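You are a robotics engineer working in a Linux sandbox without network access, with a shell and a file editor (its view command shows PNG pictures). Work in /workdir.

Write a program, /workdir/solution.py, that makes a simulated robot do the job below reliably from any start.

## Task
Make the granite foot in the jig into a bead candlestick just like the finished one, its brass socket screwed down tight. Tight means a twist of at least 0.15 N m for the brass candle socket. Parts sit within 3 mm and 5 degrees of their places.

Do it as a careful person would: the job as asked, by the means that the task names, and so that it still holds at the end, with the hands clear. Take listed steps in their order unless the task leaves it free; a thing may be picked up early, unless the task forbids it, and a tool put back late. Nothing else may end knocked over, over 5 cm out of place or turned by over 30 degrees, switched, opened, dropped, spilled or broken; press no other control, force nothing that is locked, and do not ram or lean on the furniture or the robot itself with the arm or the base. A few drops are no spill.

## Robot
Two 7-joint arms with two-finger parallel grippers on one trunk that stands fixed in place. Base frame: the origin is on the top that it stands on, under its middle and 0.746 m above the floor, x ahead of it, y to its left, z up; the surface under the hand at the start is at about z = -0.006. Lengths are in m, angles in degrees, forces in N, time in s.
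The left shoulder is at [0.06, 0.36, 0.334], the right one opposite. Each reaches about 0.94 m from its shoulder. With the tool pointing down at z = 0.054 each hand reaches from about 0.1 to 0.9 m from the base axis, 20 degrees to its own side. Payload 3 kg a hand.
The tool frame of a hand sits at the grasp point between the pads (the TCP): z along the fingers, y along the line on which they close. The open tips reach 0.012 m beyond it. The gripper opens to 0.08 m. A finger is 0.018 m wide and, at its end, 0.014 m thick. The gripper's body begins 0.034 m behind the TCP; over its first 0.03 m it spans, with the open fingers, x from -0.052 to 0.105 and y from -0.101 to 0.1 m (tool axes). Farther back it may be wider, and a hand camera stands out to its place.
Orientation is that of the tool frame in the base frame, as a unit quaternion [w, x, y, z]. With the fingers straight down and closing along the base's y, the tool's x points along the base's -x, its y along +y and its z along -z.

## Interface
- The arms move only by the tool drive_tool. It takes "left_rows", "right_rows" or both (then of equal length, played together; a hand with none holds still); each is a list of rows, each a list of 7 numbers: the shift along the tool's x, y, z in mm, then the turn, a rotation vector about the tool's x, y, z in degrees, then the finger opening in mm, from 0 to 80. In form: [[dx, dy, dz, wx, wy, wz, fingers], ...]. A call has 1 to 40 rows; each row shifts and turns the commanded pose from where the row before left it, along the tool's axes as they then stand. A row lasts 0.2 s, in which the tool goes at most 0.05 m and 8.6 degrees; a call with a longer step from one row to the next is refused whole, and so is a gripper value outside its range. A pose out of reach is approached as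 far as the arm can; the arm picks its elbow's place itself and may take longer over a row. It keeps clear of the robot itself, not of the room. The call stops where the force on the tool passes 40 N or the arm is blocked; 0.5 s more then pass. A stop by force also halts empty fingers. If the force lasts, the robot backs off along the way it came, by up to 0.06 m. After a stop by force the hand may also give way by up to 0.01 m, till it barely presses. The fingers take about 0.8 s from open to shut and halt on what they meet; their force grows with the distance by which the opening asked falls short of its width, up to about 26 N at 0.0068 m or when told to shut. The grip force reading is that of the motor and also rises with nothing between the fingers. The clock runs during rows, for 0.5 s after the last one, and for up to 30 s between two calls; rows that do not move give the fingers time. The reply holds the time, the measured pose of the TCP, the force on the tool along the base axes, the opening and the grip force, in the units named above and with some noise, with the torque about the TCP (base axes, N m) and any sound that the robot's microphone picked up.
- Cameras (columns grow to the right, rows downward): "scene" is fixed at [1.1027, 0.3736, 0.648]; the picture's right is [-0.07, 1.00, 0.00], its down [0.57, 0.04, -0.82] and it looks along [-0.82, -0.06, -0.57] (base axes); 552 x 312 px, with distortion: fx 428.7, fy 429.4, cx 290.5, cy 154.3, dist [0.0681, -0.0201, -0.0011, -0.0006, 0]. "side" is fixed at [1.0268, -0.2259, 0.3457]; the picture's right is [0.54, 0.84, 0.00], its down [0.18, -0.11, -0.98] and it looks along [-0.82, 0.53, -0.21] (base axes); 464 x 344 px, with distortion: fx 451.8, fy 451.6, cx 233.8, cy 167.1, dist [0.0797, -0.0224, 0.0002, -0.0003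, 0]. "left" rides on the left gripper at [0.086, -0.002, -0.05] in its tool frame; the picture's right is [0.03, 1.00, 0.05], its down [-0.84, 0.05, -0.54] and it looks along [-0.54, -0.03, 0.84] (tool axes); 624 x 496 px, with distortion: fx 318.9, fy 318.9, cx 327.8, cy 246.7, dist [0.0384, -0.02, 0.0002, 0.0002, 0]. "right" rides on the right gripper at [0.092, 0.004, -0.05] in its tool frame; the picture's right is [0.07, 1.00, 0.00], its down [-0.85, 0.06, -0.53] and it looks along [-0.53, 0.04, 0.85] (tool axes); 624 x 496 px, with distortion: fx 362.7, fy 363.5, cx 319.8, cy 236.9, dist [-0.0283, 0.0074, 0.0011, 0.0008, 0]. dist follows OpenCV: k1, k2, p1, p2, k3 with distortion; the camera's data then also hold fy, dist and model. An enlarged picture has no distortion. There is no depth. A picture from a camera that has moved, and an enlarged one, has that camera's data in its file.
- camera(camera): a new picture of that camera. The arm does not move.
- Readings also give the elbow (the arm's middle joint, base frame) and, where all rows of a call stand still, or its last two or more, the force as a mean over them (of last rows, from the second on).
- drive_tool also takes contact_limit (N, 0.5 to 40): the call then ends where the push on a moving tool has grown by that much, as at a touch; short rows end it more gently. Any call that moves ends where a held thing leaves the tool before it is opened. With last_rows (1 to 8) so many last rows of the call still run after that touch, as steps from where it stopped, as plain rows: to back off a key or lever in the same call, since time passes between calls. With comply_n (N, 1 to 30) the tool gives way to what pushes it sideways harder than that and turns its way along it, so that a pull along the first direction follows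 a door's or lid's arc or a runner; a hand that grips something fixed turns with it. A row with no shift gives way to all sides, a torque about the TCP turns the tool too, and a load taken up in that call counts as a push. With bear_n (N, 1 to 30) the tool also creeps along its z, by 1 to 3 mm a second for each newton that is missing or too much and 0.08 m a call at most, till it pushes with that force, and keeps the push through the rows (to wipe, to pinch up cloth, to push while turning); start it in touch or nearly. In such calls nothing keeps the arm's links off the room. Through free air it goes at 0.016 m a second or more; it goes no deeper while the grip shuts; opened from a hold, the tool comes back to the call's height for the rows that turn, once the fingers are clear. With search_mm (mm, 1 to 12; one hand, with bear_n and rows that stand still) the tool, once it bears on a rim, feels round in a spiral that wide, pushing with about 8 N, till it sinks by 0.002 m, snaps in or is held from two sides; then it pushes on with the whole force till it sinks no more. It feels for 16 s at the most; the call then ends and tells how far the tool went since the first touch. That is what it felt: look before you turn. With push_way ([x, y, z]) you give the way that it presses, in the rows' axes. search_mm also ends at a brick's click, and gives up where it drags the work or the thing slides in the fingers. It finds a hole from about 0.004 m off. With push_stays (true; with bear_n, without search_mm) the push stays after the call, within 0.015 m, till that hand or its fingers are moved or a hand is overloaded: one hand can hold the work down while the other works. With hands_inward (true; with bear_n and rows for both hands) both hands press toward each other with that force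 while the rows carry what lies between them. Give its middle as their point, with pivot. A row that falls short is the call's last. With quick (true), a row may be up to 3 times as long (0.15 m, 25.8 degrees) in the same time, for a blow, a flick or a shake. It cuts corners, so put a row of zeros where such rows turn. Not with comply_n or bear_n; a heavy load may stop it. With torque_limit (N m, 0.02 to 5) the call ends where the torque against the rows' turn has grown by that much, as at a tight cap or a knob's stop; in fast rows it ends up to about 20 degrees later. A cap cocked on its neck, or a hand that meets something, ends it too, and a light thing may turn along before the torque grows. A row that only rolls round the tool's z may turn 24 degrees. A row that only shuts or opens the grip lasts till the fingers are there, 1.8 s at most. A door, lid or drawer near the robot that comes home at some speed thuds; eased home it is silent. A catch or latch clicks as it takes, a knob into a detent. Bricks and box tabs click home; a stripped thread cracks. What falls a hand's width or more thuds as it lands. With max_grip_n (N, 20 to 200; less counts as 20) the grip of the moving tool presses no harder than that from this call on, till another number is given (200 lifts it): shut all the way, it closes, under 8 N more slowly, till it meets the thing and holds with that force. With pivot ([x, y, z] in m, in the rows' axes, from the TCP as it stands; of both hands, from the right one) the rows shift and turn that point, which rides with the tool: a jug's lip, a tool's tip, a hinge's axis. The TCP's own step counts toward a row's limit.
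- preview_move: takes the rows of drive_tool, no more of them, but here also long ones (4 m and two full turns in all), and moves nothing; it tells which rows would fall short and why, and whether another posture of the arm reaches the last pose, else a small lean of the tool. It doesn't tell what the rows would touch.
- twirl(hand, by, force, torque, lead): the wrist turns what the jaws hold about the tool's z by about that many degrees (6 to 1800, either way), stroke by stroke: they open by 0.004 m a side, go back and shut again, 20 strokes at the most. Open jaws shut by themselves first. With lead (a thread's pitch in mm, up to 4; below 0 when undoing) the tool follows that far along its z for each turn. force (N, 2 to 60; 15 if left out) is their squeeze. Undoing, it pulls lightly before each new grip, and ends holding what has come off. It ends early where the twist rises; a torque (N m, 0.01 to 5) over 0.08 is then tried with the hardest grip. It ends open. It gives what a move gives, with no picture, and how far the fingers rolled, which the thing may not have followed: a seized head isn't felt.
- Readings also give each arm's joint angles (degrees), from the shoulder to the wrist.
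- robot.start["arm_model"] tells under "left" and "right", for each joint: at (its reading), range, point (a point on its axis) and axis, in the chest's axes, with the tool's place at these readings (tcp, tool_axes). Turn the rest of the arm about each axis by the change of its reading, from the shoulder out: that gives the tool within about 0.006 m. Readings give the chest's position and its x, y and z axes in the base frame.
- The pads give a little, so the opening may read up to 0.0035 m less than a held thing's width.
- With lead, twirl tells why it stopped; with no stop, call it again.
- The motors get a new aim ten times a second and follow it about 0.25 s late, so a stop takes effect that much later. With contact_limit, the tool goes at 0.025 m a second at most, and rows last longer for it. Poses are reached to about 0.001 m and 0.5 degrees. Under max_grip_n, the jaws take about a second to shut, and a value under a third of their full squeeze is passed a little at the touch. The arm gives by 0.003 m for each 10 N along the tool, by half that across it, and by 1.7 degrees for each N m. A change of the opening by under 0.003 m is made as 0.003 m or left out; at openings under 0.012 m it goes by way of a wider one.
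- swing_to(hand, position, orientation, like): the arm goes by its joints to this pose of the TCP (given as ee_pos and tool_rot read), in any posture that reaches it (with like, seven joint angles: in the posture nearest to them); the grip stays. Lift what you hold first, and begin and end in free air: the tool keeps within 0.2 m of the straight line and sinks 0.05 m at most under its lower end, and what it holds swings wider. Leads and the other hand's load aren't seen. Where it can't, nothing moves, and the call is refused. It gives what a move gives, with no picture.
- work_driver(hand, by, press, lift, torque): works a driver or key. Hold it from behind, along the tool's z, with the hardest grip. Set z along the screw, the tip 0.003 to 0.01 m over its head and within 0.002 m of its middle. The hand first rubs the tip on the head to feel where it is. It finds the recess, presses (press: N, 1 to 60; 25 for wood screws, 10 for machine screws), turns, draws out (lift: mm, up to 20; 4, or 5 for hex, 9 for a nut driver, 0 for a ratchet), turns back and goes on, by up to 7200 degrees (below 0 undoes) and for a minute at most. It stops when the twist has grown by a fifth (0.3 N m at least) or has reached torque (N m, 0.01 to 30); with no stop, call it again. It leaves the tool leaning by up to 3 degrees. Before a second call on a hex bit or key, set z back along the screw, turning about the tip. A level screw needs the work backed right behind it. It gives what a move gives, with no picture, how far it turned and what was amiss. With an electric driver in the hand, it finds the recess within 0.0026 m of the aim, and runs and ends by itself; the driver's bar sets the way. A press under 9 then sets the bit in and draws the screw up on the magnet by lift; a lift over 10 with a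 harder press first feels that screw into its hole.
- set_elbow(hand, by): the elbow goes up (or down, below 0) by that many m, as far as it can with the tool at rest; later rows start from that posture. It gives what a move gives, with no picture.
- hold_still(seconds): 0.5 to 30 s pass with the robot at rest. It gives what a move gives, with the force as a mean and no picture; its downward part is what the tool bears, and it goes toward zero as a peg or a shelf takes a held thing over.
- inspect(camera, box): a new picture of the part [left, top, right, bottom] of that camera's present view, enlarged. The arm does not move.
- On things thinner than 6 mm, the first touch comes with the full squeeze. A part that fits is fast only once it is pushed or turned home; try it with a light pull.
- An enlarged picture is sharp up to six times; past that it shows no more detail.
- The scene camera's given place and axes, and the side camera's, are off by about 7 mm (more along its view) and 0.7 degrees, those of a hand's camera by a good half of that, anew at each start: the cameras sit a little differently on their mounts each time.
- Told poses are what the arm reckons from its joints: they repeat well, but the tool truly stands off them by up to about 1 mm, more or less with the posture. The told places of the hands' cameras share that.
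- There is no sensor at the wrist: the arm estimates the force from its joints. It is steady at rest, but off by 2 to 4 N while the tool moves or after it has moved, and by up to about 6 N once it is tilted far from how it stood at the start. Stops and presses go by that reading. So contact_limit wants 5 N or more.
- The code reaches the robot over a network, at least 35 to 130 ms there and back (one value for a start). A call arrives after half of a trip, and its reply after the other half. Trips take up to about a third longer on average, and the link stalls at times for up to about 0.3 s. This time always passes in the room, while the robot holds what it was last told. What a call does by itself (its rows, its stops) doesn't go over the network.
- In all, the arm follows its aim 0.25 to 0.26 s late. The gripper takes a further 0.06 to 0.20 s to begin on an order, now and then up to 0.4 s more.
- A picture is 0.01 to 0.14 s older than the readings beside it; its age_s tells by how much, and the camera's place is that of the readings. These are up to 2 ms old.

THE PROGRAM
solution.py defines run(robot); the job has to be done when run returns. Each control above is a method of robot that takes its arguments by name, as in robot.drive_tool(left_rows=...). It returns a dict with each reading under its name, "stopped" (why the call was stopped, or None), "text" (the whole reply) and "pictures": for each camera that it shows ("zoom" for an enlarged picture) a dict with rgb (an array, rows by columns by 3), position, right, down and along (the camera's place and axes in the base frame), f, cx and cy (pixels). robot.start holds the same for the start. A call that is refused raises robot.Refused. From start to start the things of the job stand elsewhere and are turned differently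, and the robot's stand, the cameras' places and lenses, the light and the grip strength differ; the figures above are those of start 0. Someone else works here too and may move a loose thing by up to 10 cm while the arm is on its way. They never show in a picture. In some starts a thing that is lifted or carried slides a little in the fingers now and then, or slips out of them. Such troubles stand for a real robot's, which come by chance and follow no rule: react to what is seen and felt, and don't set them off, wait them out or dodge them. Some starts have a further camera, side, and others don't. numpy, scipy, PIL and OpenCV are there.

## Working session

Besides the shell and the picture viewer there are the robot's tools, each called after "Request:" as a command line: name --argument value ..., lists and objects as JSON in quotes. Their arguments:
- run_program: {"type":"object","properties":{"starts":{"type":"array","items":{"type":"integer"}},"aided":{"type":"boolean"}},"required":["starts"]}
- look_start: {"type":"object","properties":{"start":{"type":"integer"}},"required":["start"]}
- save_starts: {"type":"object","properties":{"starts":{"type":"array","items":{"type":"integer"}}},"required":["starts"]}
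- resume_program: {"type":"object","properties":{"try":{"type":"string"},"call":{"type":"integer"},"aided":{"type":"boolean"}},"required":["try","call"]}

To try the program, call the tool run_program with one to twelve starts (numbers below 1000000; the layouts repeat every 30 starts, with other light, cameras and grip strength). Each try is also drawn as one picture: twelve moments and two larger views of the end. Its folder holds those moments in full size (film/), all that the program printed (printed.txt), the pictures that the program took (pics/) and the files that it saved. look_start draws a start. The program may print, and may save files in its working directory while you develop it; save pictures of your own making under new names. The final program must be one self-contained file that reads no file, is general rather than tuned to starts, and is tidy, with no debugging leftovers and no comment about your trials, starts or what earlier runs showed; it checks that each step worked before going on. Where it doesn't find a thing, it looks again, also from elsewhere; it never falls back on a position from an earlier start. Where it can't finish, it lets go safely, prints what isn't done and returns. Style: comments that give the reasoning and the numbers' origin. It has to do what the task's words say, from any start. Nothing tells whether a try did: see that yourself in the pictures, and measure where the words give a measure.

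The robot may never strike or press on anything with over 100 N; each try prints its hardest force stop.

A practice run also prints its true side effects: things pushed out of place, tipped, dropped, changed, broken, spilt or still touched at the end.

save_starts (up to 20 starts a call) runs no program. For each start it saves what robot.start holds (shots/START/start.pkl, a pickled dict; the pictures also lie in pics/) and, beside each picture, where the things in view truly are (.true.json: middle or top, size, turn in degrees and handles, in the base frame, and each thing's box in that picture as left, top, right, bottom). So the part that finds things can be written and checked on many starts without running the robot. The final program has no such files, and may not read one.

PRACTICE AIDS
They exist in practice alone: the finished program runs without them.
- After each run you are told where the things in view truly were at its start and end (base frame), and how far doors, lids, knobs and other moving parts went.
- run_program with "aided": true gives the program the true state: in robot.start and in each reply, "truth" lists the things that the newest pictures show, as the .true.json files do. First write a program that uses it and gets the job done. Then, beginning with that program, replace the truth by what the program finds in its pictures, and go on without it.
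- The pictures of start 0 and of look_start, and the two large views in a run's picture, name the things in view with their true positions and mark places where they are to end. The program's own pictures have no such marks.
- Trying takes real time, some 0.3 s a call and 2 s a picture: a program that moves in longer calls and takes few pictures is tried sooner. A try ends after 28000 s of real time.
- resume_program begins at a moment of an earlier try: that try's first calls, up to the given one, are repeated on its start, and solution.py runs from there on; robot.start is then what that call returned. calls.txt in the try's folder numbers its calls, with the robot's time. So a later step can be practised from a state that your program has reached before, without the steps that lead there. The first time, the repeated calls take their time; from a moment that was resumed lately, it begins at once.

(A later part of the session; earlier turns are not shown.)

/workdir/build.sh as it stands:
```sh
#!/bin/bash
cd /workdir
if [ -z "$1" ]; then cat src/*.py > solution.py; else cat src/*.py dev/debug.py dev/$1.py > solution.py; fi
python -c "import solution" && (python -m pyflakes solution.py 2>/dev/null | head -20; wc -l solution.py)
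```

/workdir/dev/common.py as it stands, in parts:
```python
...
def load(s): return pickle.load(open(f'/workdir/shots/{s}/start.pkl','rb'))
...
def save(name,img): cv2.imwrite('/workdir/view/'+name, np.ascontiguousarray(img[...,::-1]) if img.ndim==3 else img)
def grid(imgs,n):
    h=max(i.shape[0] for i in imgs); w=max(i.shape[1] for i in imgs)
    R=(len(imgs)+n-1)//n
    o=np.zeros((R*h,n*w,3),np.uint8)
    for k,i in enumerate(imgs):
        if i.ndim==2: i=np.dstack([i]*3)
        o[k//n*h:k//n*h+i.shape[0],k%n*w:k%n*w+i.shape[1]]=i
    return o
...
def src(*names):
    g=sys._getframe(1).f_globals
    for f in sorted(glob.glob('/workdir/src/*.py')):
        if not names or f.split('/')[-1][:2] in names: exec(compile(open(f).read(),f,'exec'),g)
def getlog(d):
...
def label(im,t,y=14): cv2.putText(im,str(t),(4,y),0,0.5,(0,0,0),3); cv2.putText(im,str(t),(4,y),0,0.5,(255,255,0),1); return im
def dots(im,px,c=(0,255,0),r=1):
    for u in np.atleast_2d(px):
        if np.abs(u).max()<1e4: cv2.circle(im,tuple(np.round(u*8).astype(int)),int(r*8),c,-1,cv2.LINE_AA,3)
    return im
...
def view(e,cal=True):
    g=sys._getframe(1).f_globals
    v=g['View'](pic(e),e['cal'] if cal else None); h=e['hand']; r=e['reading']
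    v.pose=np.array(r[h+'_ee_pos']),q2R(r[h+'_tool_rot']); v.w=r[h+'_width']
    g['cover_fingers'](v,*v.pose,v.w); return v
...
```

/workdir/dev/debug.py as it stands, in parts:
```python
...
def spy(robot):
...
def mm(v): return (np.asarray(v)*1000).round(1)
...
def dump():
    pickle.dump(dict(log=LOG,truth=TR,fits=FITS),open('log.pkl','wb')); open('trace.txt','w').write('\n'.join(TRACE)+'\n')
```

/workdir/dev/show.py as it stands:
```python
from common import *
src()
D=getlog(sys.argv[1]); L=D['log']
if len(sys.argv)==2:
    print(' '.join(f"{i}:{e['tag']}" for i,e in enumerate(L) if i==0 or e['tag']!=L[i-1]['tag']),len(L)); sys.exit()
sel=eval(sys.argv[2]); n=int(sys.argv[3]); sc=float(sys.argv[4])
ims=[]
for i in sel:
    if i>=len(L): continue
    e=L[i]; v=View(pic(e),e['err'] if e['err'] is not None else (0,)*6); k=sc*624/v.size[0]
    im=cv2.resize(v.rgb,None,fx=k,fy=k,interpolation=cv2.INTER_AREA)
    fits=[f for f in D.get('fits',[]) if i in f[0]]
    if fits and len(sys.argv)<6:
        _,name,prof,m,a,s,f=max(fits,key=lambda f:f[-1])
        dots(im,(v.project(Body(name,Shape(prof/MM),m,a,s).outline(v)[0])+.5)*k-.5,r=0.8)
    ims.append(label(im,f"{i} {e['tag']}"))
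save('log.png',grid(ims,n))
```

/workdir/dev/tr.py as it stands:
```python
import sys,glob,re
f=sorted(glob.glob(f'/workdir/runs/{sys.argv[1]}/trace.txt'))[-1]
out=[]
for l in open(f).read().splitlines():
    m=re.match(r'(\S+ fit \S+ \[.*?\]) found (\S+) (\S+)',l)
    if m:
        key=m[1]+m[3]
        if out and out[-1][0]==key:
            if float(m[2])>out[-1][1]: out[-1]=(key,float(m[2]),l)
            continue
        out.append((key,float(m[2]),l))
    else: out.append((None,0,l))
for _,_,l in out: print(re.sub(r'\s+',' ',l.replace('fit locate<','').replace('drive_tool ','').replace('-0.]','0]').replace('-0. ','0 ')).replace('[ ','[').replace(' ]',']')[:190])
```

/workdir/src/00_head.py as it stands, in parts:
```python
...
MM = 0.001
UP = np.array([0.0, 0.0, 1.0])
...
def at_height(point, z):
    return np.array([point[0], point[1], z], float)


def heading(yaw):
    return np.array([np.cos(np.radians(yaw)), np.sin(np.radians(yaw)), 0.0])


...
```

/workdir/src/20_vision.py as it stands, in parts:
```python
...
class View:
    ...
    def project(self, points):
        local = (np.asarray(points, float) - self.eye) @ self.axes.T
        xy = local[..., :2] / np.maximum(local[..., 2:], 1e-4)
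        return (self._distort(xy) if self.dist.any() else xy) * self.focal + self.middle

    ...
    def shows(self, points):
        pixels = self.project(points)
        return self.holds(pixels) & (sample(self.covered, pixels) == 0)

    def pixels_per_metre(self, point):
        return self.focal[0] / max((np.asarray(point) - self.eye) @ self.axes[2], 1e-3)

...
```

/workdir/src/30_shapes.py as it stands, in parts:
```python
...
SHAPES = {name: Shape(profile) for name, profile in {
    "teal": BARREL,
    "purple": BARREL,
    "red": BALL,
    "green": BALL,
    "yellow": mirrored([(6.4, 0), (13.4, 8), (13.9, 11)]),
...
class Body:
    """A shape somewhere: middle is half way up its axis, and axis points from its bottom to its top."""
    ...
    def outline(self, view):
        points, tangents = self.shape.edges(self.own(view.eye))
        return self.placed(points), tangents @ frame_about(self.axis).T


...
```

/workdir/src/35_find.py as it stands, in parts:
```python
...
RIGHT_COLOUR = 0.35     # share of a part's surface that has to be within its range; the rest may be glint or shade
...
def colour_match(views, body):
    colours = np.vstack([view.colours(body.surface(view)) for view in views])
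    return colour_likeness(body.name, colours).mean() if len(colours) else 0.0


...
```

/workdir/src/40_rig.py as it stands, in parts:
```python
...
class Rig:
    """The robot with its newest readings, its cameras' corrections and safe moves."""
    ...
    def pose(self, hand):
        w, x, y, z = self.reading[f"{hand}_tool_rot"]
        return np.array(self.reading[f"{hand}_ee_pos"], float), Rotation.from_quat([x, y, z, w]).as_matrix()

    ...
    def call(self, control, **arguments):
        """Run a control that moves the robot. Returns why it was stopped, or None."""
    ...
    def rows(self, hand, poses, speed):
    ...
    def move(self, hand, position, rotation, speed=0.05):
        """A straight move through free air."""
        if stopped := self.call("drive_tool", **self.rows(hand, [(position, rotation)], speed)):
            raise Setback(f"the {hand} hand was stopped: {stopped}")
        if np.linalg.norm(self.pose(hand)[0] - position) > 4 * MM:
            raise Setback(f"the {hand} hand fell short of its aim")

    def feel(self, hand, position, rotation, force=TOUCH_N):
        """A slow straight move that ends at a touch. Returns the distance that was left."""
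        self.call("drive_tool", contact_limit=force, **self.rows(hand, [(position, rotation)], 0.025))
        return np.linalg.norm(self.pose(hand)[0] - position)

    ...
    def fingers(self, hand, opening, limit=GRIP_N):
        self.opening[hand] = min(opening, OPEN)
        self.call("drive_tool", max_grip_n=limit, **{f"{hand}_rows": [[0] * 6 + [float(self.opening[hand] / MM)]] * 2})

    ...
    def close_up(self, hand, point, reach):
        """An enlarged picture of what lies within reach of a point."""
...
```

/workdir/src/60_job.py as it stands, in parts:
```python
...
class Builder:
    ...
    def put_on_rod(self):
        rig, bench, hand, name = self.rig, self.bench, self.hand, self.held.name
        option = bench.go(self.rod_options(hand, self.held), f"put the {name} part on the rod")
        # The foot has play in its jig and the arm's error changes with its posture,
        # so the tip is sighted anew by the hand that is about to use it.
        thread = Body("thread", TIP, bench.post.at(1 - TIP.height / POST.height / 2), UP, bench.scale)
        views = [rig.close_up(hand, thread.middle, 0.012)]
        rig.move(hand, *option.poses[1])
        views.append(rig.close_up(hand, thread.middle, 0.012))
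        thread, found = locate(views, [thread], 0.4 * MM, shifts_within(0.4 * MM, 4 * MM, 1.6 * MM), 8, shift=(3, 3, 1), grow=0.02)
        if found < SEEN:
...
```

View /workdir/view/log.png

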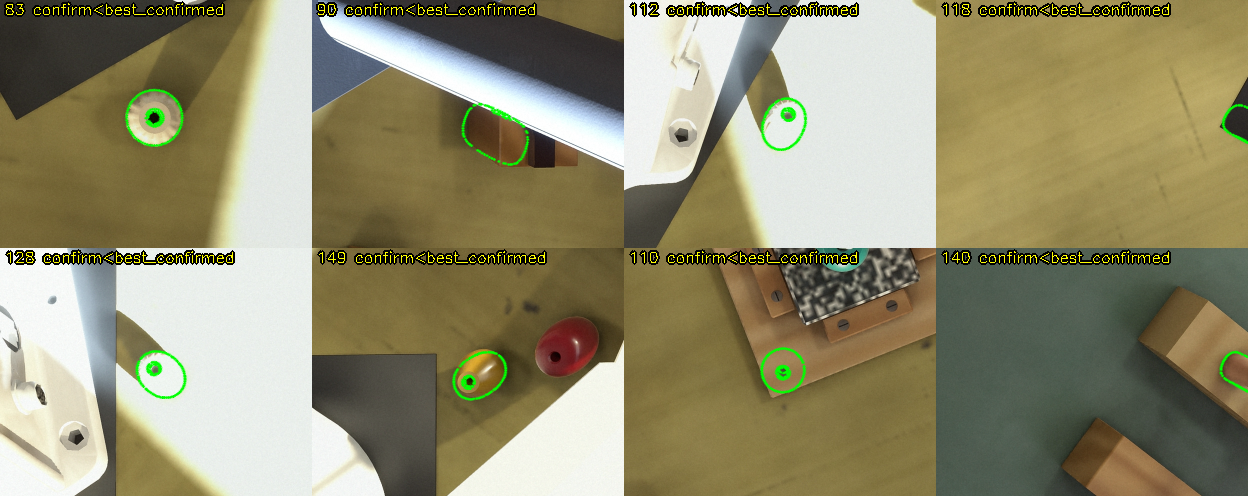

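```bash
cd /workdir/dev && cat > sock.py <<'EOF'
import sys,glob,re,subprocess
for d in sorted(glob.glob(f'/workdir/runs/{sys.argv[1]}/trace.txt')):
    run=d.split('/')[-2]
    L=subprocess.run(['python','tr.py',run],capture_output=True,text=True).stdout.splitlines()
    name=sys.argv[2] if len(sys.argv)>2 else 'socket'
    for i,l in enumerate(L):
        if f'put the {name} part on the rod' in l and 'went' in l:
            o=[run[:3]+run[9:],re.search(r'(\w)\w+ cost',l)[1]+re.search(r'tilt (\S+)',l)[1]]
            for m in L[i+1:i+7]:
                if 'went' in m: break
                f=re.search(r'found (\S+) .* axis (\[.*?\]) .*err (\[.*\])',m)
                if f: o.append(m.split()[1][:4]+' '+f[1]+(f[2] if 'seat' in m else '')+f[3])
                if 'feel<put' in m: o.append('F'+re.search(r'F (\[.*?\])',m)[1].replace(',','')+('STOP' if 'stopped' in m else ''))
                if '!!' in m: o.append(m[m.index('!!'):][:70])
            print(*o)
EOF
python sock.py '02[459]*' | cut -c1-200
```

```text
02432 l90 put_ 0.37[-0.5 0.5 -0.5] look 0.56[0 -0.5 0.3] F[3.0 1.3 1.6]STOP chec 0.64[0. 0 1.][0.4 -0.3 0.3]
02434 r83 put_ 0.59[0.1 0.8 -0.4] look 0.41[0.4 -0.2 -0.8] F[2.6 -3.8 4.1] chec 0.60[0.01 0. 1.][0.3 1.1 0.8]
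02443 l-42 put_ 0.56[-0.4 0.9 0.2] look 0.58[0.3 0.8 0.9] F[-1.9 -0.8 2.6] chec 0.69[0 0. 1.][0.5 -0.2 1.1]
02448 l92 put_ 0.63[0. 0.1 0.6] look 0.50[-0.2 0.3 -0.5] F[0.7 -0.5 1.5] chec 0.59[0.01 0 1.][-0.2 -1. 1.2]
02451 l-48 put_ 0.51[0.2 0.3 0] look 0.64[0.6 -0.4 0.6] F[0.9 -4.0 1.5] chec 0.66[0. 0. 1.][1.7 -0.9 0.9]
02459 l66 put_ 0.67[-0.3 0.1 -0.1] look 0.58[-0.2 -0.5 -1.6] F[0.4 4.8 6.5] chec 0.59[0 0 1.][-0.7 -0.1 0.4]
02530 r70 put_ 0.68[-1. 0.1 0.1] look 0.49[-0.9 0.2 -0.8] F[0.0 -2.9 0.0] is_s 0.58[0 -0.01 1.][-0.9 -0.4 1.]
02531 r-42 put_ 0.62[-1.2 0.8 -0.3] look 0.60[-0.2 0.3 0.6] F[-2.8 -1.4 4.5] is_s 0.55[0.01 -0.01 1.][1. -0.8 1.1]
02533 r66 put_ 0.54[-0.8 -0.4 -0.4] look 0.38[-2. -2.5 -0.8] !! put_on_rod<add the socket part has tipped in the fingers
02533 r57 put_ 0.61[-0.6 -0.5 -0.1] look 0.43[-0.5 -1.7 -1.1] !! put_on_rod<add the socket part has tipped in the fingers
02533 r65 put_ 0.62[-0.2 -0.2 0.5] look 0.40[-0.6 0.1 -0.6] F[1.4 0.6 2.8] is_s 0.57[0. 0 1.][-0.3 -0.4 0.6]
02535 l90 put_ 0.42[-0.6 -0.1 -0.4] look 0.51[-0.1 -0.1 0.3] F[0.7 1.7 -1.3]STOP is_s 0.67[0 0. 1.][-0.1 0.2 0.7]
02536 l-38 put_ 0.70[-0.8 0.7 1.] look 0.69[0.2 0.2 0.4] F[2.2 -2.0 2.4] is_s 0.65[0. 0 1.][0.9 0.5 1.6]
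02538 l-46 put_ 0.52[0.7 0 0.5] look 0.65[0.2 1.4 1.2] F[-1.9 1.9 2.3]STOP is_s 0.59[-0.01 0. 1.][0.9 -0.3 0.2]
02540 r47 put_ 0.72[-0.2 -0.1 -1.] look 0.47[-1.1 0.3 -1.6] F[-0.6 0.2 -1.3]STOP is_s 0.53[-0.01 0 1.][-0.2 0.8 0.2]
02542 r66 put_ 0.75[-0.2 0.4 -0.3] look 0.44[0.4 -0.1 -0.3] F[-0.6 1.2 0.8]STOP is_s 0.53[0. 0 1.][0.3 -0.7 0.9]
02543 l66 put_ 0.65[0.2 -0.5 0.4] look 0.59[0.2 -0.1 -1.] F[-2.3 0.6 -3.4] is_s 0.60[0.01 0 1.][-0.1 -0.8 0.7]
02544 r90 put_ 0.41[-0.2 0.7 -0.4] look 0.47[0.3 -0.7 1.] F[0.2 0.7 2.0]STOP is_s 0.65[0. 0. 1.][0.5 -0.8 0.9]
02930 r73 put_ 0.70[-0.4 0.5 0.3] look 0.53[-0.3 0.7 -0.2] F[0.7 -3.7 -0.8] on_s 0.61[0 0 1.][-0.2 -0.4 1.7]
02931 l-49 put_ 0.58[0. 0.1 0.4] look 0.70[0.1 0.3 -0.3] F[-3.4 -1.8 0.3] on_s 0.63[0 0 1.][0.7 0.2 0.2]
02937 l78 put_ 0.70[-0.4 0.4 0.3] look 0.45[-1. 0. -0.7] F[-4.6 2.8 0.1] on_s 0.61[0.01 0 1.][0.2 0.9 0.6]
02945 r78 put_ 0.65[-0.6 0.2 -1.] look 0.46[-1.1 0.3 -1.4] F[1.7 4.6 -0.5] on_s 0.58[0. 0 1.][-0.4 -0.4 0.2]
02949 r90 put_ 0.41[0.2 -0.4 -0.9] look 0.54[-0.3 0.7 -0.2] F[0.1 2.6 2.2]STOP on_s 0.66[0. 0. 1.][0.7 1.1 0.3]
02952 l66 put_ 0.52[-0.5 -0.4 -0.4] look 0.44[-0.4 -0.1 -2.] F[1.9 1.7 3.2] on_s 0.51[0. 0. 1.][0.2 -0.8 0.5]
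02953 l79 put_ 0.60[-1.2 -0.8 -0.1] look 0.46[-2.4 -1.1 -2.1] F[-1.6 2.4 6.5] on_s 0.08[0.03 0.04 1.][-24.5 -2.2 0.]
02954 l90 put_ 0.57[0.1 0.2 0.5] look 0.42[-0.4 -1.1 -0.9] F[-1.1 -1.2 0.0] on_s 0.56[0. 0. 1.][0.3 -0.1 1.1]
02955 r79 put_ 0.58[0. -0.2 -1.1] look 0.59[-0.3 -0.9 -2.5] F[-1.9 -0.2 -2.3] on_s 0.60[0.01 0 1.][0.4 0.3 -0.4]
02956 l66 put_ 0.59[-0.4 0. -1.2] look 0.54[-0.8 0.7 -0.4] F[3.1 -1.1 3.3]STOP on_s 0.52[0 0 1.][0.2 -0.6 -0.1]
02957 r-49 put_ 0.44[-1.6 -0.6 -0.2] look 0.71[-0.3 0.2 -0.6] F[3.4 0.3 1.5] on_s 0.58[0. 0 1.][0.7 0.8 0.9]
```

```bash
cd /workdir/dev && python show.py 029_start53 "[127,128,129,130,131,132]" 3 0.7
```

```text
(no output)
```

View /workdir/view/log.png

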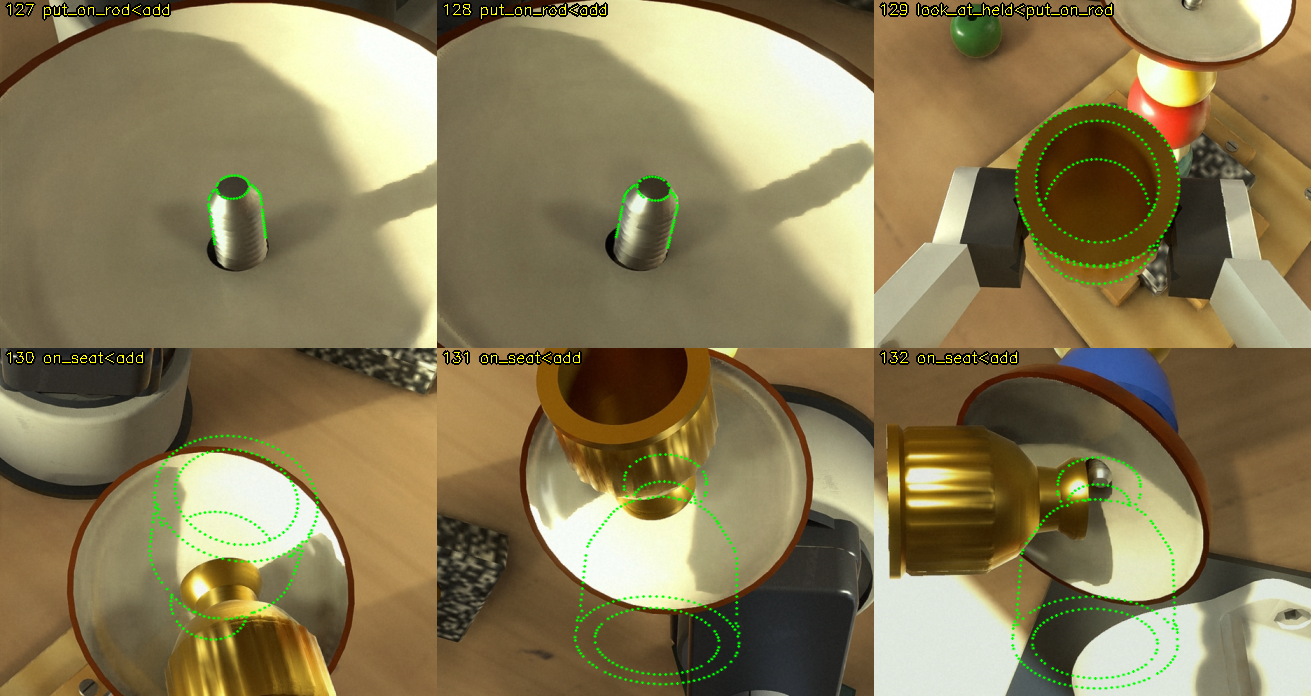

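```bash
cd /workdir && awk '$2>620 && $2<645' runs/029_start53/calls.txt | tr '\n' ';'; echo; grep -E "foot scale| cal " runs/029_start53/trace.txt | cut -c1-330; grep -h "foot scale" runs/02[59]*/trace.txt | python -c "
import sys,re,ast
for l in sys.stdin:
    if '{' not in l: continue
    s,t=re.search(r'scale (\S+) table (\S+)',l).groups(); d=ast.literal_eval(l[l.index('{'):]); z=d['foot_top_z']; ts=d['size'][2]/0.1573
    print('%s/%.3f tab %+.1f;'%(s,ts,(float(t)-(z[0]-0.009*ts))*1e3),end=' ')
"; echo; cd dev; python sock.py '029*' pan | cut -c1-170;  python sock.py '029*' blue | cut -c1-170
```

```text
316 621.5 s drive_tool;317 623.3 s drive_tool;318 625.9 s drive_tool;319 627.5 s swing_to;320 629.5 s swing_to;321 629.6 s preview_move;322 629.7 s inspect;323 631.5 s drive_tool;324 631.6 s inspect;325 632.1 s inspect;326 634.7 s drive_tool;327 636.9 s drive_tool;328 638.1 s drive_tool;329 639.1 s drive_tool;330 640.7 s drive_tool;331 642.5 s drive_tool;332 644.7 s drive_tool;333 644.8 s inspect;
23/16 cal right [-0.8 -3.4  3.9  1.5  2.6  6.8]
54/30 cal left [-1.9 -3.9 -5.8  2.6  5.5  1. ]
116/44 foot scale 1.051 table -0.0048 yaw 46 {'name': 'granite foot', 'centre': [0.198, 0.032, 0.089], 'size': [0.076, 0.076, 0.164], 'yaw': 46.0, 'tilt': 0, 'foot_top_z': [0.007, 0.171]}
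1.001/0.998 tab +0.4; 0.954/0.954 tab -0.8; 0.980/0.979 tab -0.6; 0.984/0.985 tab +0.7; 0.920/0.928 tab +0.9; 1.014/1.011 tab -1.1; 1.028/1.024 tab -0.7; 1.010/1.004 tab -0.4; 0.944/0.941 tab -0.4; 0.951/0.954 tab +0.9; 1.067/1.062 tab -0.8; 0.999/0.998 tab +1.1; 0.956/0.954 tab -0.2; 1.022/1.024 tab -0.6; 1.028/1.024 tab -0.3; 0.959/0.960 tab +1.1; 0.980/0.979 tab -0.1; 0.961/0.960 tab -1.1; 1.051/1.043 tab -2.4; 1.003/1.004 tab +0.2; 1.068/1.062 tab -1.0; 0.986/0.985 tab -0.2; 0.944/0.954 tab +1.8; 
02930 l40 put_ 0.70[-0.3 0.1 -0.7] look 0.82[0.4 -0.3 0.9] F[-2.0 1.5 1.4]STOP on_s 0.81[0 0.01 1.][0.4 -0.5 1.6]
02931 l49 put_ 0.67[-0.2 0. 0.5] look 0.86[0.2 -0.1 -0.3] F[-3.1 -0.4 -0.3]STOP on_s 0.84[0.01 0. 1.][0. -0.3 1.6]
02937 l24 put_ 0.72[-0.3 0.4 0.4] look 0.86[0.1 -0.1 -0.7] F[-1.7 -0.2 2.6] on_s 0.82[0.01 0. 1.][-0.5 0.7 1.4]
02945 l49 put_ 0.63[-0.1 0.2 -0.2] look 0.86[-0.3 0.2 -0.4] F[-0.3 -1.5 1.5]STOP on_s 0.83[0.01 0. 1.][0.2 -0.3 1.3]
02949 r25 put_ 0.72[0.6 0.8 -1.4] look 0.85[0.6 0.5 -0.8] F[-2.9 -0.3 4.3] on_s 0.81[0 0. 1.][0.4 -0.2 1.6]
02952 r24 put_ 0.68[0. -1.2 0.7] look 0.85[1.2 -0.9 -1.7] F[-1.8 0.2 -0.1] on_s 0.84[0. 0.01 1.][-0.4 -1.7 0.3]
02953 r24 put_ 0.71[-1. -0.3 -0.1] look 0.79[0. 0.5 -1.2] F[-1.0 -0.3 -0.1] on_s 0.82[0 0. 1.][-1.1 0.4 0.7]
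02954 r24 put_ 0.69[0. 0.4 -0.7] look 0.84[0.4 0.1 -1.5] F[0.8 -0.6 1.1] on_s 0.86[0. 0. 1.][0.3 -0.8 1.1]
02955 l24 put_ 0.69[-0.1 0. 0.5] look 0.92[-0.1 -0.3 -0.2] F[1.3 0.6 1.3] on_s 0.89[0.01 0 1.][-0.7 0.1 0.4]
02956 r24 put_ 0.72[-0.7 0 -0.7] look 0.90[-0.4 0.4 -0.4] F[-0.8 0.8 3.3]STOP on_s 0.84[0. 0 1.][-0.3 0.3 0.8]
02957 r24 put_ 0.71[-0.9 -0.4 -0.7] look 0.89[-0.8 -0.4 -0.7] F[0.6 -1.8 0.2]STOP on_s 0.84[0. 0.01 1.][-0.2 -0.2 2.7]
02930 l41 put_ 0.66[-0.3 0.1 0.] look 0.76[0.3 -0.2 -0.3] F[-1.8 1.3 1.2] on_s 0.64[0.03 -0.01 1.][0.6 -0.3 2.7]
02931 l44 put_ 0.68[-0.2 0.2 0.1] look 0.76[0.2 0. -0.1] F[-1.8 -1.5 -0.7]STOP on_s 0.66[0.03 -0.01 1.][-0.8 0. 1.4]
02937 l25 put_ 0.69[-0.2 0.5 -0.2] look 0.71[0.2 -0.4 -1.9] F[-1.7 0.0 1.9] on_s 0.64[-0.02 -0.02 1.][-0.4 0.3 2.]
02945 l40 put_ 0.60[-0.2 0.3 -0.5] look 0.70[0.4 -0.3 -0.5] F[-0.9 -0.5 2.2] on_s 0.68[0.03 -0.01 1.][-0.2 -0.3 1.9]
02949 r24 put_ 0.71[0.8 0.6 -0.3] look 0.74[-0.4 0.1 0.7] F[1.0 0.2 -0.7]STOP on_s 0.65[0.02 -0.04 1.][0.1 0.5 1.9]
02952 r24 put_ 0.63[0.2 -0.9 -0.4] look 0.65[1.1 0.3 -1.9] F[-1.1 1.1 0.5] on_s 0.66[0.03 -0.03 1.][-0.3 -0.5 1.1]
02953 r28 put_ 0.66[-1. -0.3 -0.8] look 0.77[0.1 0.7 -1.5] F[-0.9 2.2 0.0] on_s 0.65[0.04 -0.01 1.][-0.6 0.5 0.9]
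02954 r32 put_ 0.63[-0.1 0. 0.9] look 0.62[-0.1 -0.3 -0.5] F[0.9 -0.9 -1.6] on_s 0.64[0.06 -0.03 1.][-0.9 0.3 1.6]
02955 l24 put_ 0.66[-0.2 0.2 0.3] look 0.69[0.3 -0.6 -1.2] F[1.1 -0.4 1.2] on_s 0.61[-0.02 -0.01 1.][-0.6 -0.4 1.4]
02956 l12 put_ 0.60[0.1 -0.4 -0.1] look 0.66[0.4 0. -0.4] F[1.7 0.4 1.3] on_s 0.61[0. -0.03 1.][-0.3 0.1 2.4]
02957 l24 put_ 0.69[-0.3 0.4 -0.8] look 0.60[-0.6 1. 0.5] F[-1.3 -2.0 1.2]STOP on_s 0.61[0 -0.03 1.][-0.1 0.8 3.6]
```

```bash
cd /workdir && cat > dev/searchtest.py <<'EOF'

def run(robot):
    rig=Rig(spy(robot)); h='left'; rig.opening[h]=0
    p0,R=rig.pose(h); p0=p0-0.015*UP
    def state():
        rig.close_up(h,p0,0.05); s=NOWTR['socket']; f=NOWTR['foot']
        return 'tcp %s F %s sock %s tilt %s foot %s'%(mm(rig.pose(h)[0]-p0),rig.reading[h+'_wrist_force'],mm(np.array(s['centre'])-[.198,.032,.171]),s['tilt'],f['centre'][:2])
    for k,(dx,dy) in enumerate([(0,0),(-2,0),(-4.5,0),(-2,2.5),(1.5,0),(-2,-3.5)]):
        p=p0+np.array([dx,dy,0])*MM
        rig.move(h,p+0.008*UP,R,0.02); rig.move(h,p+0.003*UP,R,0.02)
        rig.feel(h,p-0.010*UP,R); print((dx,dy),'feel',state())
        t=rig.reading['t']
        rig.call('drive_tool',left_rows=[[0]*7]*3,bear_n=6,search_mm=4,push_way=(-UP@R).tolist())
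        print('   search %.0fs'%(rig.reading['t']-t),rig.reading['stopped'],{k:v for k,v in rig.reading.items() if not k.startswith(('left_','right_','chest','truth','text','pictures','stopped','t'))})
        print('   ',state())
        rig.move(h,at_height(rig.pose(h)[0],p0[2]+0.008),R,0.02)
    print(rig.reading['text'][-300:])
    dump()
EOF
./build.sh searchtest
```

```text
2130 solution.py
```

Request:
resume_program --try "029_start53" --call 327 --aided true

```text
start 53: the program ran to its end; ended at 765 s after 44 calls; force stops 0; side effects: cs cup is still touched; picture: runs/030_start53/film.png
truly, at the start (base frame, m): teal clay bead middle [0.214, 0.178, 0.011], turned -159.0 degrees; cream clay bead middle [0.101, -0.146, 0.008], turned 88.0 degrees; red clay bead middle [0.404, 0.103, 0.012], turned -73.0 degrees; yellow clay bead middle [0.273, 0.215, 0.009], turned 103.0 degrees; blue clay bead middle [0.107, 0.093, 0.009], turned -158.0 degrees; enamel drip pan middle [0.252, -0.132, 0.003], turned 67.0 degrees; brass candle socket middle [0.258, 0.141, 0.012], turned -101.0 degrees; letter o block middle [0.506, 0.521, 0.008], turned 39.0 degrees; letter s block middle [0.557, 0.552, 0.012], turned -135.0 degrees; letter d block middle [0.478, 0.628, 0.008], turned 60.0 degrees; letter y block middle [0.564, 0.451, 0.009], turned 46.0 degrees; letter h block middle [0.632, 0.486, 0.009], turned 70.0 degrees; letter d block middle [0.616, 0.621, 0.008], turned -155.0 degrees; letter a block middle [0.694, 0.55, 0.01], turned 29.0 degrees; letter e block middle [0.667, 0.364, 0.01], turned 95.0 degrees
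truly, at the end (base frame, m): teal clay bead middle [0.198, 0.032, 0.048], turned -169.0 degrees; cream clay bead middle [0.198, 0.032, 0.072], turned 56.0 degrees; red clay bead middle [0.198, 0.032, 0.097], turned -97.0 degrees; yellow clay bead middle [0.198, 0.032, 0.124], turned 59.0 degrees; blue clay bead middle [0.198, 0.032, 0.147], turned 169.0 degrees; enamel drip pan middle [0.198, 0.033, 0.164], turned 82.0 degrees; brass candle socket middle [0.198, 0.032, 0.214], turned 168.0 degrees; granite foot middle [0.198, 0.033, 0.089], turned 47.0 degrees; green clay bead middle [0.098, -0.083, 0.012], turned 44.0 degrees; finished candlestick middle [-0.061, 0.154, 0.088], turned 66.0 degrees; purple clay bead middle [-0.01, -0.122, 0.011], turned 53.0 degrees; sample sign middle [-0.147, -0.011, 0.016], turned 53.0 degrees
(0, 0) feel tcp [-0.2  0.3 -4. ] F [-1.2, 1.5, 0.0] sock [ 2.  0. 20.] tilt 2 foot [0.198, 0.032]
   search 17s None {"left joints allow a turn about the tool's z of": [290.0, -100.0]}
    tcp [ 2.4 -1.7 -9.9] F [-3.4, 3.6, 6.2] sock [ 4. -1. 16.] tilt 1 foot [0.2, 0.032]
(-2, 0) feel tcp [-2.4 -0.2 -6.6] F [-1.8, 1.6, 0.2] sock [-1.  0. 19.] tilt 4 foot [0.198, 0.032]
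   search 17s None {"left joints allow a turn about the tool's z of": [290.0, -100.0]}
    tcp [  1.3  -2.7 -12.2] F [-2.4, 6.5, 6.2] sock [ 3. -2. 16.] tilt 1 foot [0.199, 0.031]
(-4.5, 0) feel tcp [-5.2  0.2 -8.3] F [-1.1, 2.5, 1.1] sock [-4.  0. 19.] tilt 2 foot [0.198, 0.032]
   search 17s None {"left joints allow a turn about the tool's z of": [290.0, -100.0]}
    tcp [  1.4   3.4 -13.6] F [-3.1, 0.7, 5.8] sock [ 3.  4. 16.] tilt 1 foot [0.199, 0.034]
(-2, 2.5) feel tcp [ -2.    2.3 -10.2] F [-1.1, 2.3, 0.2] sock [-1.  2. 19.] tilt 2 foot [0.198, 0.032]
   search 18s None {"left joints allow a turn about the tool's z of": [290.0, -100.0]}
    tcp [ -4.1  -2.9 -15.6] F [1.0, 3.0, 4.7] sock [-3. -3. 16.] tilt 1 foot [0.197, 0.031]
(1.5, 0) feel tcp [  1.3   0.7 -10.1] F [-1.3, 1.1, -0.6] sock [ 3.  1. 21.] tilt 1 foot [0.198, 0.032]
   search 18s None {"left joints allow a turn about the tool's z of": [290.0, -100.0]}
    tcp [  0.7   2.2 -18.6] F [-3.6, -0.4, 4.8] sock [ 2.  3. 16.] tilt 1 foot [0.199, 0.033]
(-2, -3.5) feel tcp [-2.4 -2.9 -9.8] F [-0.4, 1.1, 0.3] sock [-1. -3. 24.] tilt 2 foot [0.198, 0.033]
   search 6s stopped in row 3 (left hand): it sank and bears again, or is held from two sides; the commanded pose is now the measured one {"left joints allow a turn about the tool's z of": [290.0, -100.0]}
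    tcp [ -2.1   0.1 -19.8] F [-0.3, 3.3, 1.8] sock [ 0.  0. 15.] tilt 0 foot [0.198, 0.032]
6
right_gripper_force: 0.2
right_joint angles: [-105.4, -20.2, -3.9, 125.2, -1.5, 74.9, -43.8]
right_elbow: [0.0629, -0.328, 0.659]
left joints allow a turn about the tool's z of: [300.0, -90.0]
chest position: [-0.0001, 0.0001, 0.3339]
chest axes: [[1.0, 0.0, 0.0], [0.0, 1.0, 0.0], [0.0, 0.0, 1.0]]
```

```bash
cd /workdir && cat > dev/searchtest.py <<'EOF'

def run(robot):
    rig=Rig(spy(robot)); h='left'; rig.opening[h]=0
    p0,R=rig.pose(h); tip=np.array([.198,.032,.171])
    def sock():
        rig.close_up(h,p0,0.05); return np.array(NOWTR['socket']['centre'])
    rig.fingers(h,0,26)
    for variant in 'ABC':
      for dx,dy in [(2,0),(-2.5,0),(3.5,0),(0,3)]:
        rel=sock()-rig.pose(h)[0]
        p=tip+0.0193*UP-rel+np.array([dx,dy,0])*MM
        rig.move(h,p+0.006*UP,R,0.02); rig.move(h,p+0.002*UP,R,0.02)
        t=rig.reading['t']; way=(-UP@R).tolist()
        if variant=='A': rig.call('drive_tool',left_rows=[[0]*7]*12,bear_n=7,push_way=way)
        if variant=='B':
            c=rig.pose(h)[0]; P=[c]*4+[c+1.5*MM*heading(a) for a in range(0,361,45)]+[c]*2
            rig.call('drive_tool',bear_n=7,push_way=way,**rig.rows(h,[(q,R) for q in P],0.02))
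        if variant=='C': rig.call('drive_tool',left_rows=[[0]*7]*3,bear_n=7,search_mm=2,push_way=way)
        s=sock()
        print(variant,(dx,dy),'%.0fs'%(rig.reading['t']-t),'tcp',mm(rig.pose(h)[0]-p),'F',rig.reading[h+'_wrist_force'],'sock',mm(s-tip),'tilt',NOWTR['socket']['tilt'],(rig.reading['stopped'] or '')[28:90])
        rig.move(h,at_height(rig.pose(h)[0],p[2]+0.010),R,0.02)
    dump()
EOF
./build.sh searchtest
```

```text
2134 solution.py
```

Request:
resume_program --try "029_start53" --call 327 --aided true

```text
start 53: the program ran to its end; ended at 778 s after 75 calls; force stops 0; side effects: cs cup is still touched; picture: runs/031_start53/film.png
truly, at the start (base frame, m): teal clay bead middle [0.214, 0.178, 0.011], turned -159.0 degrees; cream clay bead middle [0.101, -0.146, 0.008], turned 88.0 degrees; red clay bead middle [0.404, 0.103, 0.012], turned -73.0 degrees; yellow clay bead middle [0.273, 0.215, 0.009], turned 103.0 degrees; blue clay bead middle [0.107, 0.093, 0.009], turned -158.0 degrees; enamel drip pan middle [0.252, -0.132, 0.003], turned 67.0 degrees; brass candle socket middle [0.258, 0.141, 0.012], turned -101.0 degrees; letter o block middle [0.506, 0.521, 0.008], turned 39.0 degrees; letter s block middle [0.557, 0.552, 0.012], turned -135.0 degrees; letter d block middle [0.478, 0.628, 0.008], turned 60.0 degrees; letter y block middle [0.564, 0.451, 0.009], turned 46.0 degrees; letter h block middle [0.632, 0.486, 0.009], turned 70.0 degrees; letter d block middle [0.616, 0.621, 0.008], turned -155.0 degrees; letter a block middle [0.694, 0.55, 0.01], turned 29.0 degrees; letter e block middle [0.667, 0.364, 0.01], turned 95.0 degrees
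truly, at the end (base frame, m): teal clay bead middle [0.198, 0.033, 0.048], turned -169.0 degrees; cream clay bead middle [0.198, 0.033, 0.072], turned 57.0 degrees; red clay bead middle [0.197, 0.033, 0.097], turned -97.0 degrees; yellow clay bead middle [0.198, 0.033, 0.124], turned 60.0 degrees; blue clay bead middle [0.198, 0.033, 0.147], turned 168.0 degrees; enamel drip pan middle [0.198, 0.033, 0.164], turned 80.0 degrees; brass candle socket middle [0.198, 0.035, 0.199], turned 165.0 degrees; granite foot middle [0.198, 0.033, 0.089], turned 46.0 degrees; green clay bead middle [0.098, -0.083, 0.012], turned 44.0 degrees; finished candlestick middle [-0.061, 0.154, 0.088], turned 66.0 degrees; purple clay bead middle [-0.01, -0.122, 0.011], turned 53.0 degrees; sample sign middle [-0.147, -0.011, 0.016], turned 53.0 degrees
A (2, 0) 3s tcp [ 0.5 -0.5  0.3] F [-2.6, 3.0, 5.1] sock [ 3.  0. 19.] tilt 3 
A (-2.5, 0) 3s tcp [ 0.4 -0.4 -3.4] F [0.9, 2.2, 1.2] sock [-2. -1. 16.] tilt 6 
A (3.5, 0) 3s tcp [0.6 0.3 1. ] F [-1.2, 2.3, 5.7] sock [ 4.  0. 20.] tilt 5 
A (0, 3) 3s tcp [ 0.7 -0.1  0.6] F [-2.1, 2.2, 8.4] sock [ 0.  3. 19.] tilt 5 
B (2, 0) 4s tcp [ 0.6 -0.3 -0.2] F [1.3, 4.8, 8.5] sock [ 2.  0. 20.] tilt 5 
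B (-2.5, 0) 4s tcp [ 0.8  0.  -3.5] F [0.7, 4.0, 4.4] sock [-2.  0. 16.] tilt 6 
B (3.5, 0) 4s tcp [ 0.6 -0.1  0.6] F [-2.2, 3.4, 8.5] sock [ 4.  0. 20.] tilt 5 
B (0, 3) 4s tcp [ 0.1 -0.8 -3.5] F [-2.1, -0.8, -0.5] sock [ 0.  2. 17.] tilt 5 
C (2, 0) 17s tcp [-0.8 -0.2 -5.3] F [-0.6, 2.6, 8.5] sock [ 0.  0. 15.] tilt 0 
C (-2.5, 0) 17s tcp [ 2.8 -0.2 -4.6] F [0.8, 1.8, 5.7] sock [ 0.  0. 15.] tilt 0 
C (3.5, 0) 18s tcp [-3.2  1.1 -4.7] F [-2.7, -1.2, 5.2] sock [ 1.  1. 15.] tilt 0 
C (0, 3) 18s tcp [-0.4 -1.1 -5.2] F [-0.7, -4.7, 10.2] sock [ 0.  2. 15.] tilt 0
```

```bash
cd /workdir/dev && cat common.py | head -50; cat > ds.py <<'EOF'
from common import *
src()
rows=[]
for d in sorted(glob.glob('/workdir/runs/02[2-9]*/log.pkl')):
    run=d.split('/')[-2]; D=getlog(run); L=D['log']; by={}
    for f in D.get('fits',[]):
        if len(f[0])==1 and L[f[0][0]]['tag'].startswith('confirm<best'): by.setdefault(f[0][0],[]).append(f)
    n=0
    for i,fs in by.items():
        _,name,prof,m,a,s,found=max(fs,key=lambda f:f[-1]); e=L[i]; t=e['truth'].get(name)
        if not t: continue
        pos=np.linalg.norm(m-t['centre'])<0.007
        if not pos and (found<0.2 or np.linalg.norm(m-t['centre'])<0.03 and 0): continue
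        if not pos and run=='029_start53' and i>900: continue
        on=[k for k,t in e['truth'].items() if np.linalg.norm((m-t['centre']))<0.02]
        rows.append(dict(run=run,i=i,name=name,m=m,a=a,s=s,found=found,pos=pos,on=on,e={k:e[k] for k in ('pic','err','hand','reading')}))
pickle.dump(rows,open('/tmp/ds.pkl','wb'))
for name in SHAPES:
    P=[r['found'] for r in rows if r['name']==name and r['pos']]; N=[r['found'] for r in rows if r['name']==name and not r['pos']]
    print(name,len(P),np.percentile(P,[0,5,25,50]).round(2),len(N),np.sort(N)[::-1][:8].round(2))
EOF
python ds.py
```

```text
import pickle, json, glob, numpy as np, cv2
def load(s): return pickle.load(open(f'/workdir/shots/{s}/start.pkl','rb'))
def truth(s):
    T={}
    for f in glob.glob(f'/workdir/shots/{s}/pics/*.true.json'):
        for t in json.load(open(f))['things']:
            d=T.setdefault(t['name'],dict(t,boxes={}))
            d['boxes'][f.split('_')[-1].split('.')[0]]=t.get('box')
    return T
def save(name,img): cv2.imwrite('/workdir/view/'+name, np.ascontiguousarray(img[...,::-1]) if img.ndim==3 else img)
def grid(imgs,n):
    h=max(i.shape[0] for i in imgs); w=max(i.shape[1] for i in imgs)
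    R=(len(imgs)+n-1)//n
    o=np.zeros((R*h,n*w,3),np.uint8)
    for k,i in enumerate(imgs):
        if i.ndim==2: i=np.dstack([i]*3)
        o[k//n*h:k//n*h+i.shape[0],k%n*w:k%n*w+i.shape[1]]=i
    return o
import sys
def src(*names):
    g=sys._getframe(1).f_globals
    for f in sorted(glob.glob('/workdir/src/*.py')):
        if not names or f.split('/')[-1][:2] in names: exec(compile(open(f).read(),f,'exec'),g)
def getlog(d):
    d=sorted(glob.glob(f'/workdir/runs/{d}'))[-1]
    D=pickle.load(open(d+'/log.pkl','rb'))
    errs={}
    for e in D['log']:
        if e['err'] is not None: errs[e['hand']]=e['err']
    for e in D['log']:
        e['cal']=errs.get(e['hand'])
    return D
def pic(e): return dict(e['pic'],rgb=cv2.imdecode(e['pic']['rgb'],1))
def label(im,t,y=14): cv2.putText(im,str(t),(4,y),0,0.5,(0,0,0),3); cv2.putText(im,str(t),(4,y),0,0.5,(255,255,0),1); return im
def dots(im,px,c=(0,255,0),r=1):
    for u in np.atleast_2d(px):
        if np.abs(u).max()<1e4: cv2.circle(im,tuple(np.round(u*8).astype(int)),int(r*8),c,-1,cv2.LINE_AA,3)
    return im
def q2R(q):
    from scipy.spatial.transform import Rotation
    return Rotation.from_quat([q[1],q[2],q[3],q[0]]).as_matrix()
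def view(e,cal=True):
    g=sys._getframe(1).f_globals
    v=g['View'](pic(e),e['cal'] if cal else None); h=e['hand']; r=e['reading']
    v.pose=np.array(r[h+'_ee_pos']),q2R(r[h+'_tool_rot']); v.w=r[h+'_width']
    g['cover_fingers'](v,*v.pose,v.w); return v
def kind(n): return {'enamel':'pan','brass':'socket','granite':'foot','finished':'sample','sample':'sign'}.get(n.split()[0],n.split()[0])
teal 70 [0.55 0.6  0.66 0.75] 3 [0.26 0.25 0.24]
purple 34 [0.22 0.44 0.55 0.62] 0 []
red 68 [0.38 0.46 0.65 0.71] 1 [0.25]
green 34 [0.51 0.55 0.61 0.66] 0 []
yellow 81 [0.37 0.48 0.71 0.75] 154 [0.52 0.51 0.48 0.43 0.41 0.41 0.4  0.4 ]
blue 66 [0.56 0.59 0.67 0.71] 0 []
pan 67 [0.86 0.88 0.91 0.92] 0 []
socket 103 [0.   0.24 0.52 0.57] 304 [0.48 0.47 0.46 0.45 0.44 0.44 0.44 0.42]
cream 81 [0.31 0.35 0.43 0.48] 81 [0.53 0.5  0.49 0.49 0.45 0.44 0.41 0.39]
```

```bash
cd /workdir/dev && cat > ds2.py <<'EOF'
from common import *
src()
rows=[r for r in pickle.load(open('/tmp/ds.pkl','rb')) if r['name'] in ('yellow','socket','cream')]
for r in rows:
    r['e']['cal']=r['e']['err']; v=view(r['e']); b=Body(r['name'],SHAPES[r['name']],r['m'],r['a'],r['s'])
    r['col']=colour_match([v],b); r['sc']=r['found']*min(v.shows(b.outline(v)[0]).mean()/0.8,1)*(r['col']>RIGHT_COLOUR)
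    c=v.project(b.middle); k=130/(0.065*v.pixels_per_metre(b.middle))
    M=np.array([[k,0,65-k*c[0]],[0,k,65-k*c[1]]]); im=cv2.warpAffine(v.rgb,M,(130,130),flags=cv2.INTER_AREA)
    dots(im,(v.project(b.outline(v)[0])-c)[::3]*k+65,r=0.6)
    label(im,'%.2f c%.1f'%(r['sc'],r['col'])); label(im,r['name'][:3]+' '+''.join(o[:3] for o in r['on']),125); r['im']=im
ims=[]
for name in ('yellow','socket','cream'):
    ims+=[r['im'] for r in sorted([r for r in rows if r['name']==name and r['pos']],key=lambda r:r['sc'])[:11]]
    N=sorted([r for r in rows if r['name']==name and not r['pos']],key=lambda r:-r['sc']); K=[]
    for r in N:
        if all(r['run']!=q['run'] or np.linalg.norm(r['m']-q['m'])>0.02 for q in K): K.append(r)
    ims+=[r['im'] for r in K[:11 if name=='yellow' else 22]]
save('log.png',grid(ims,11))
EOF
python ds2.py
```

```text
(no output)
```

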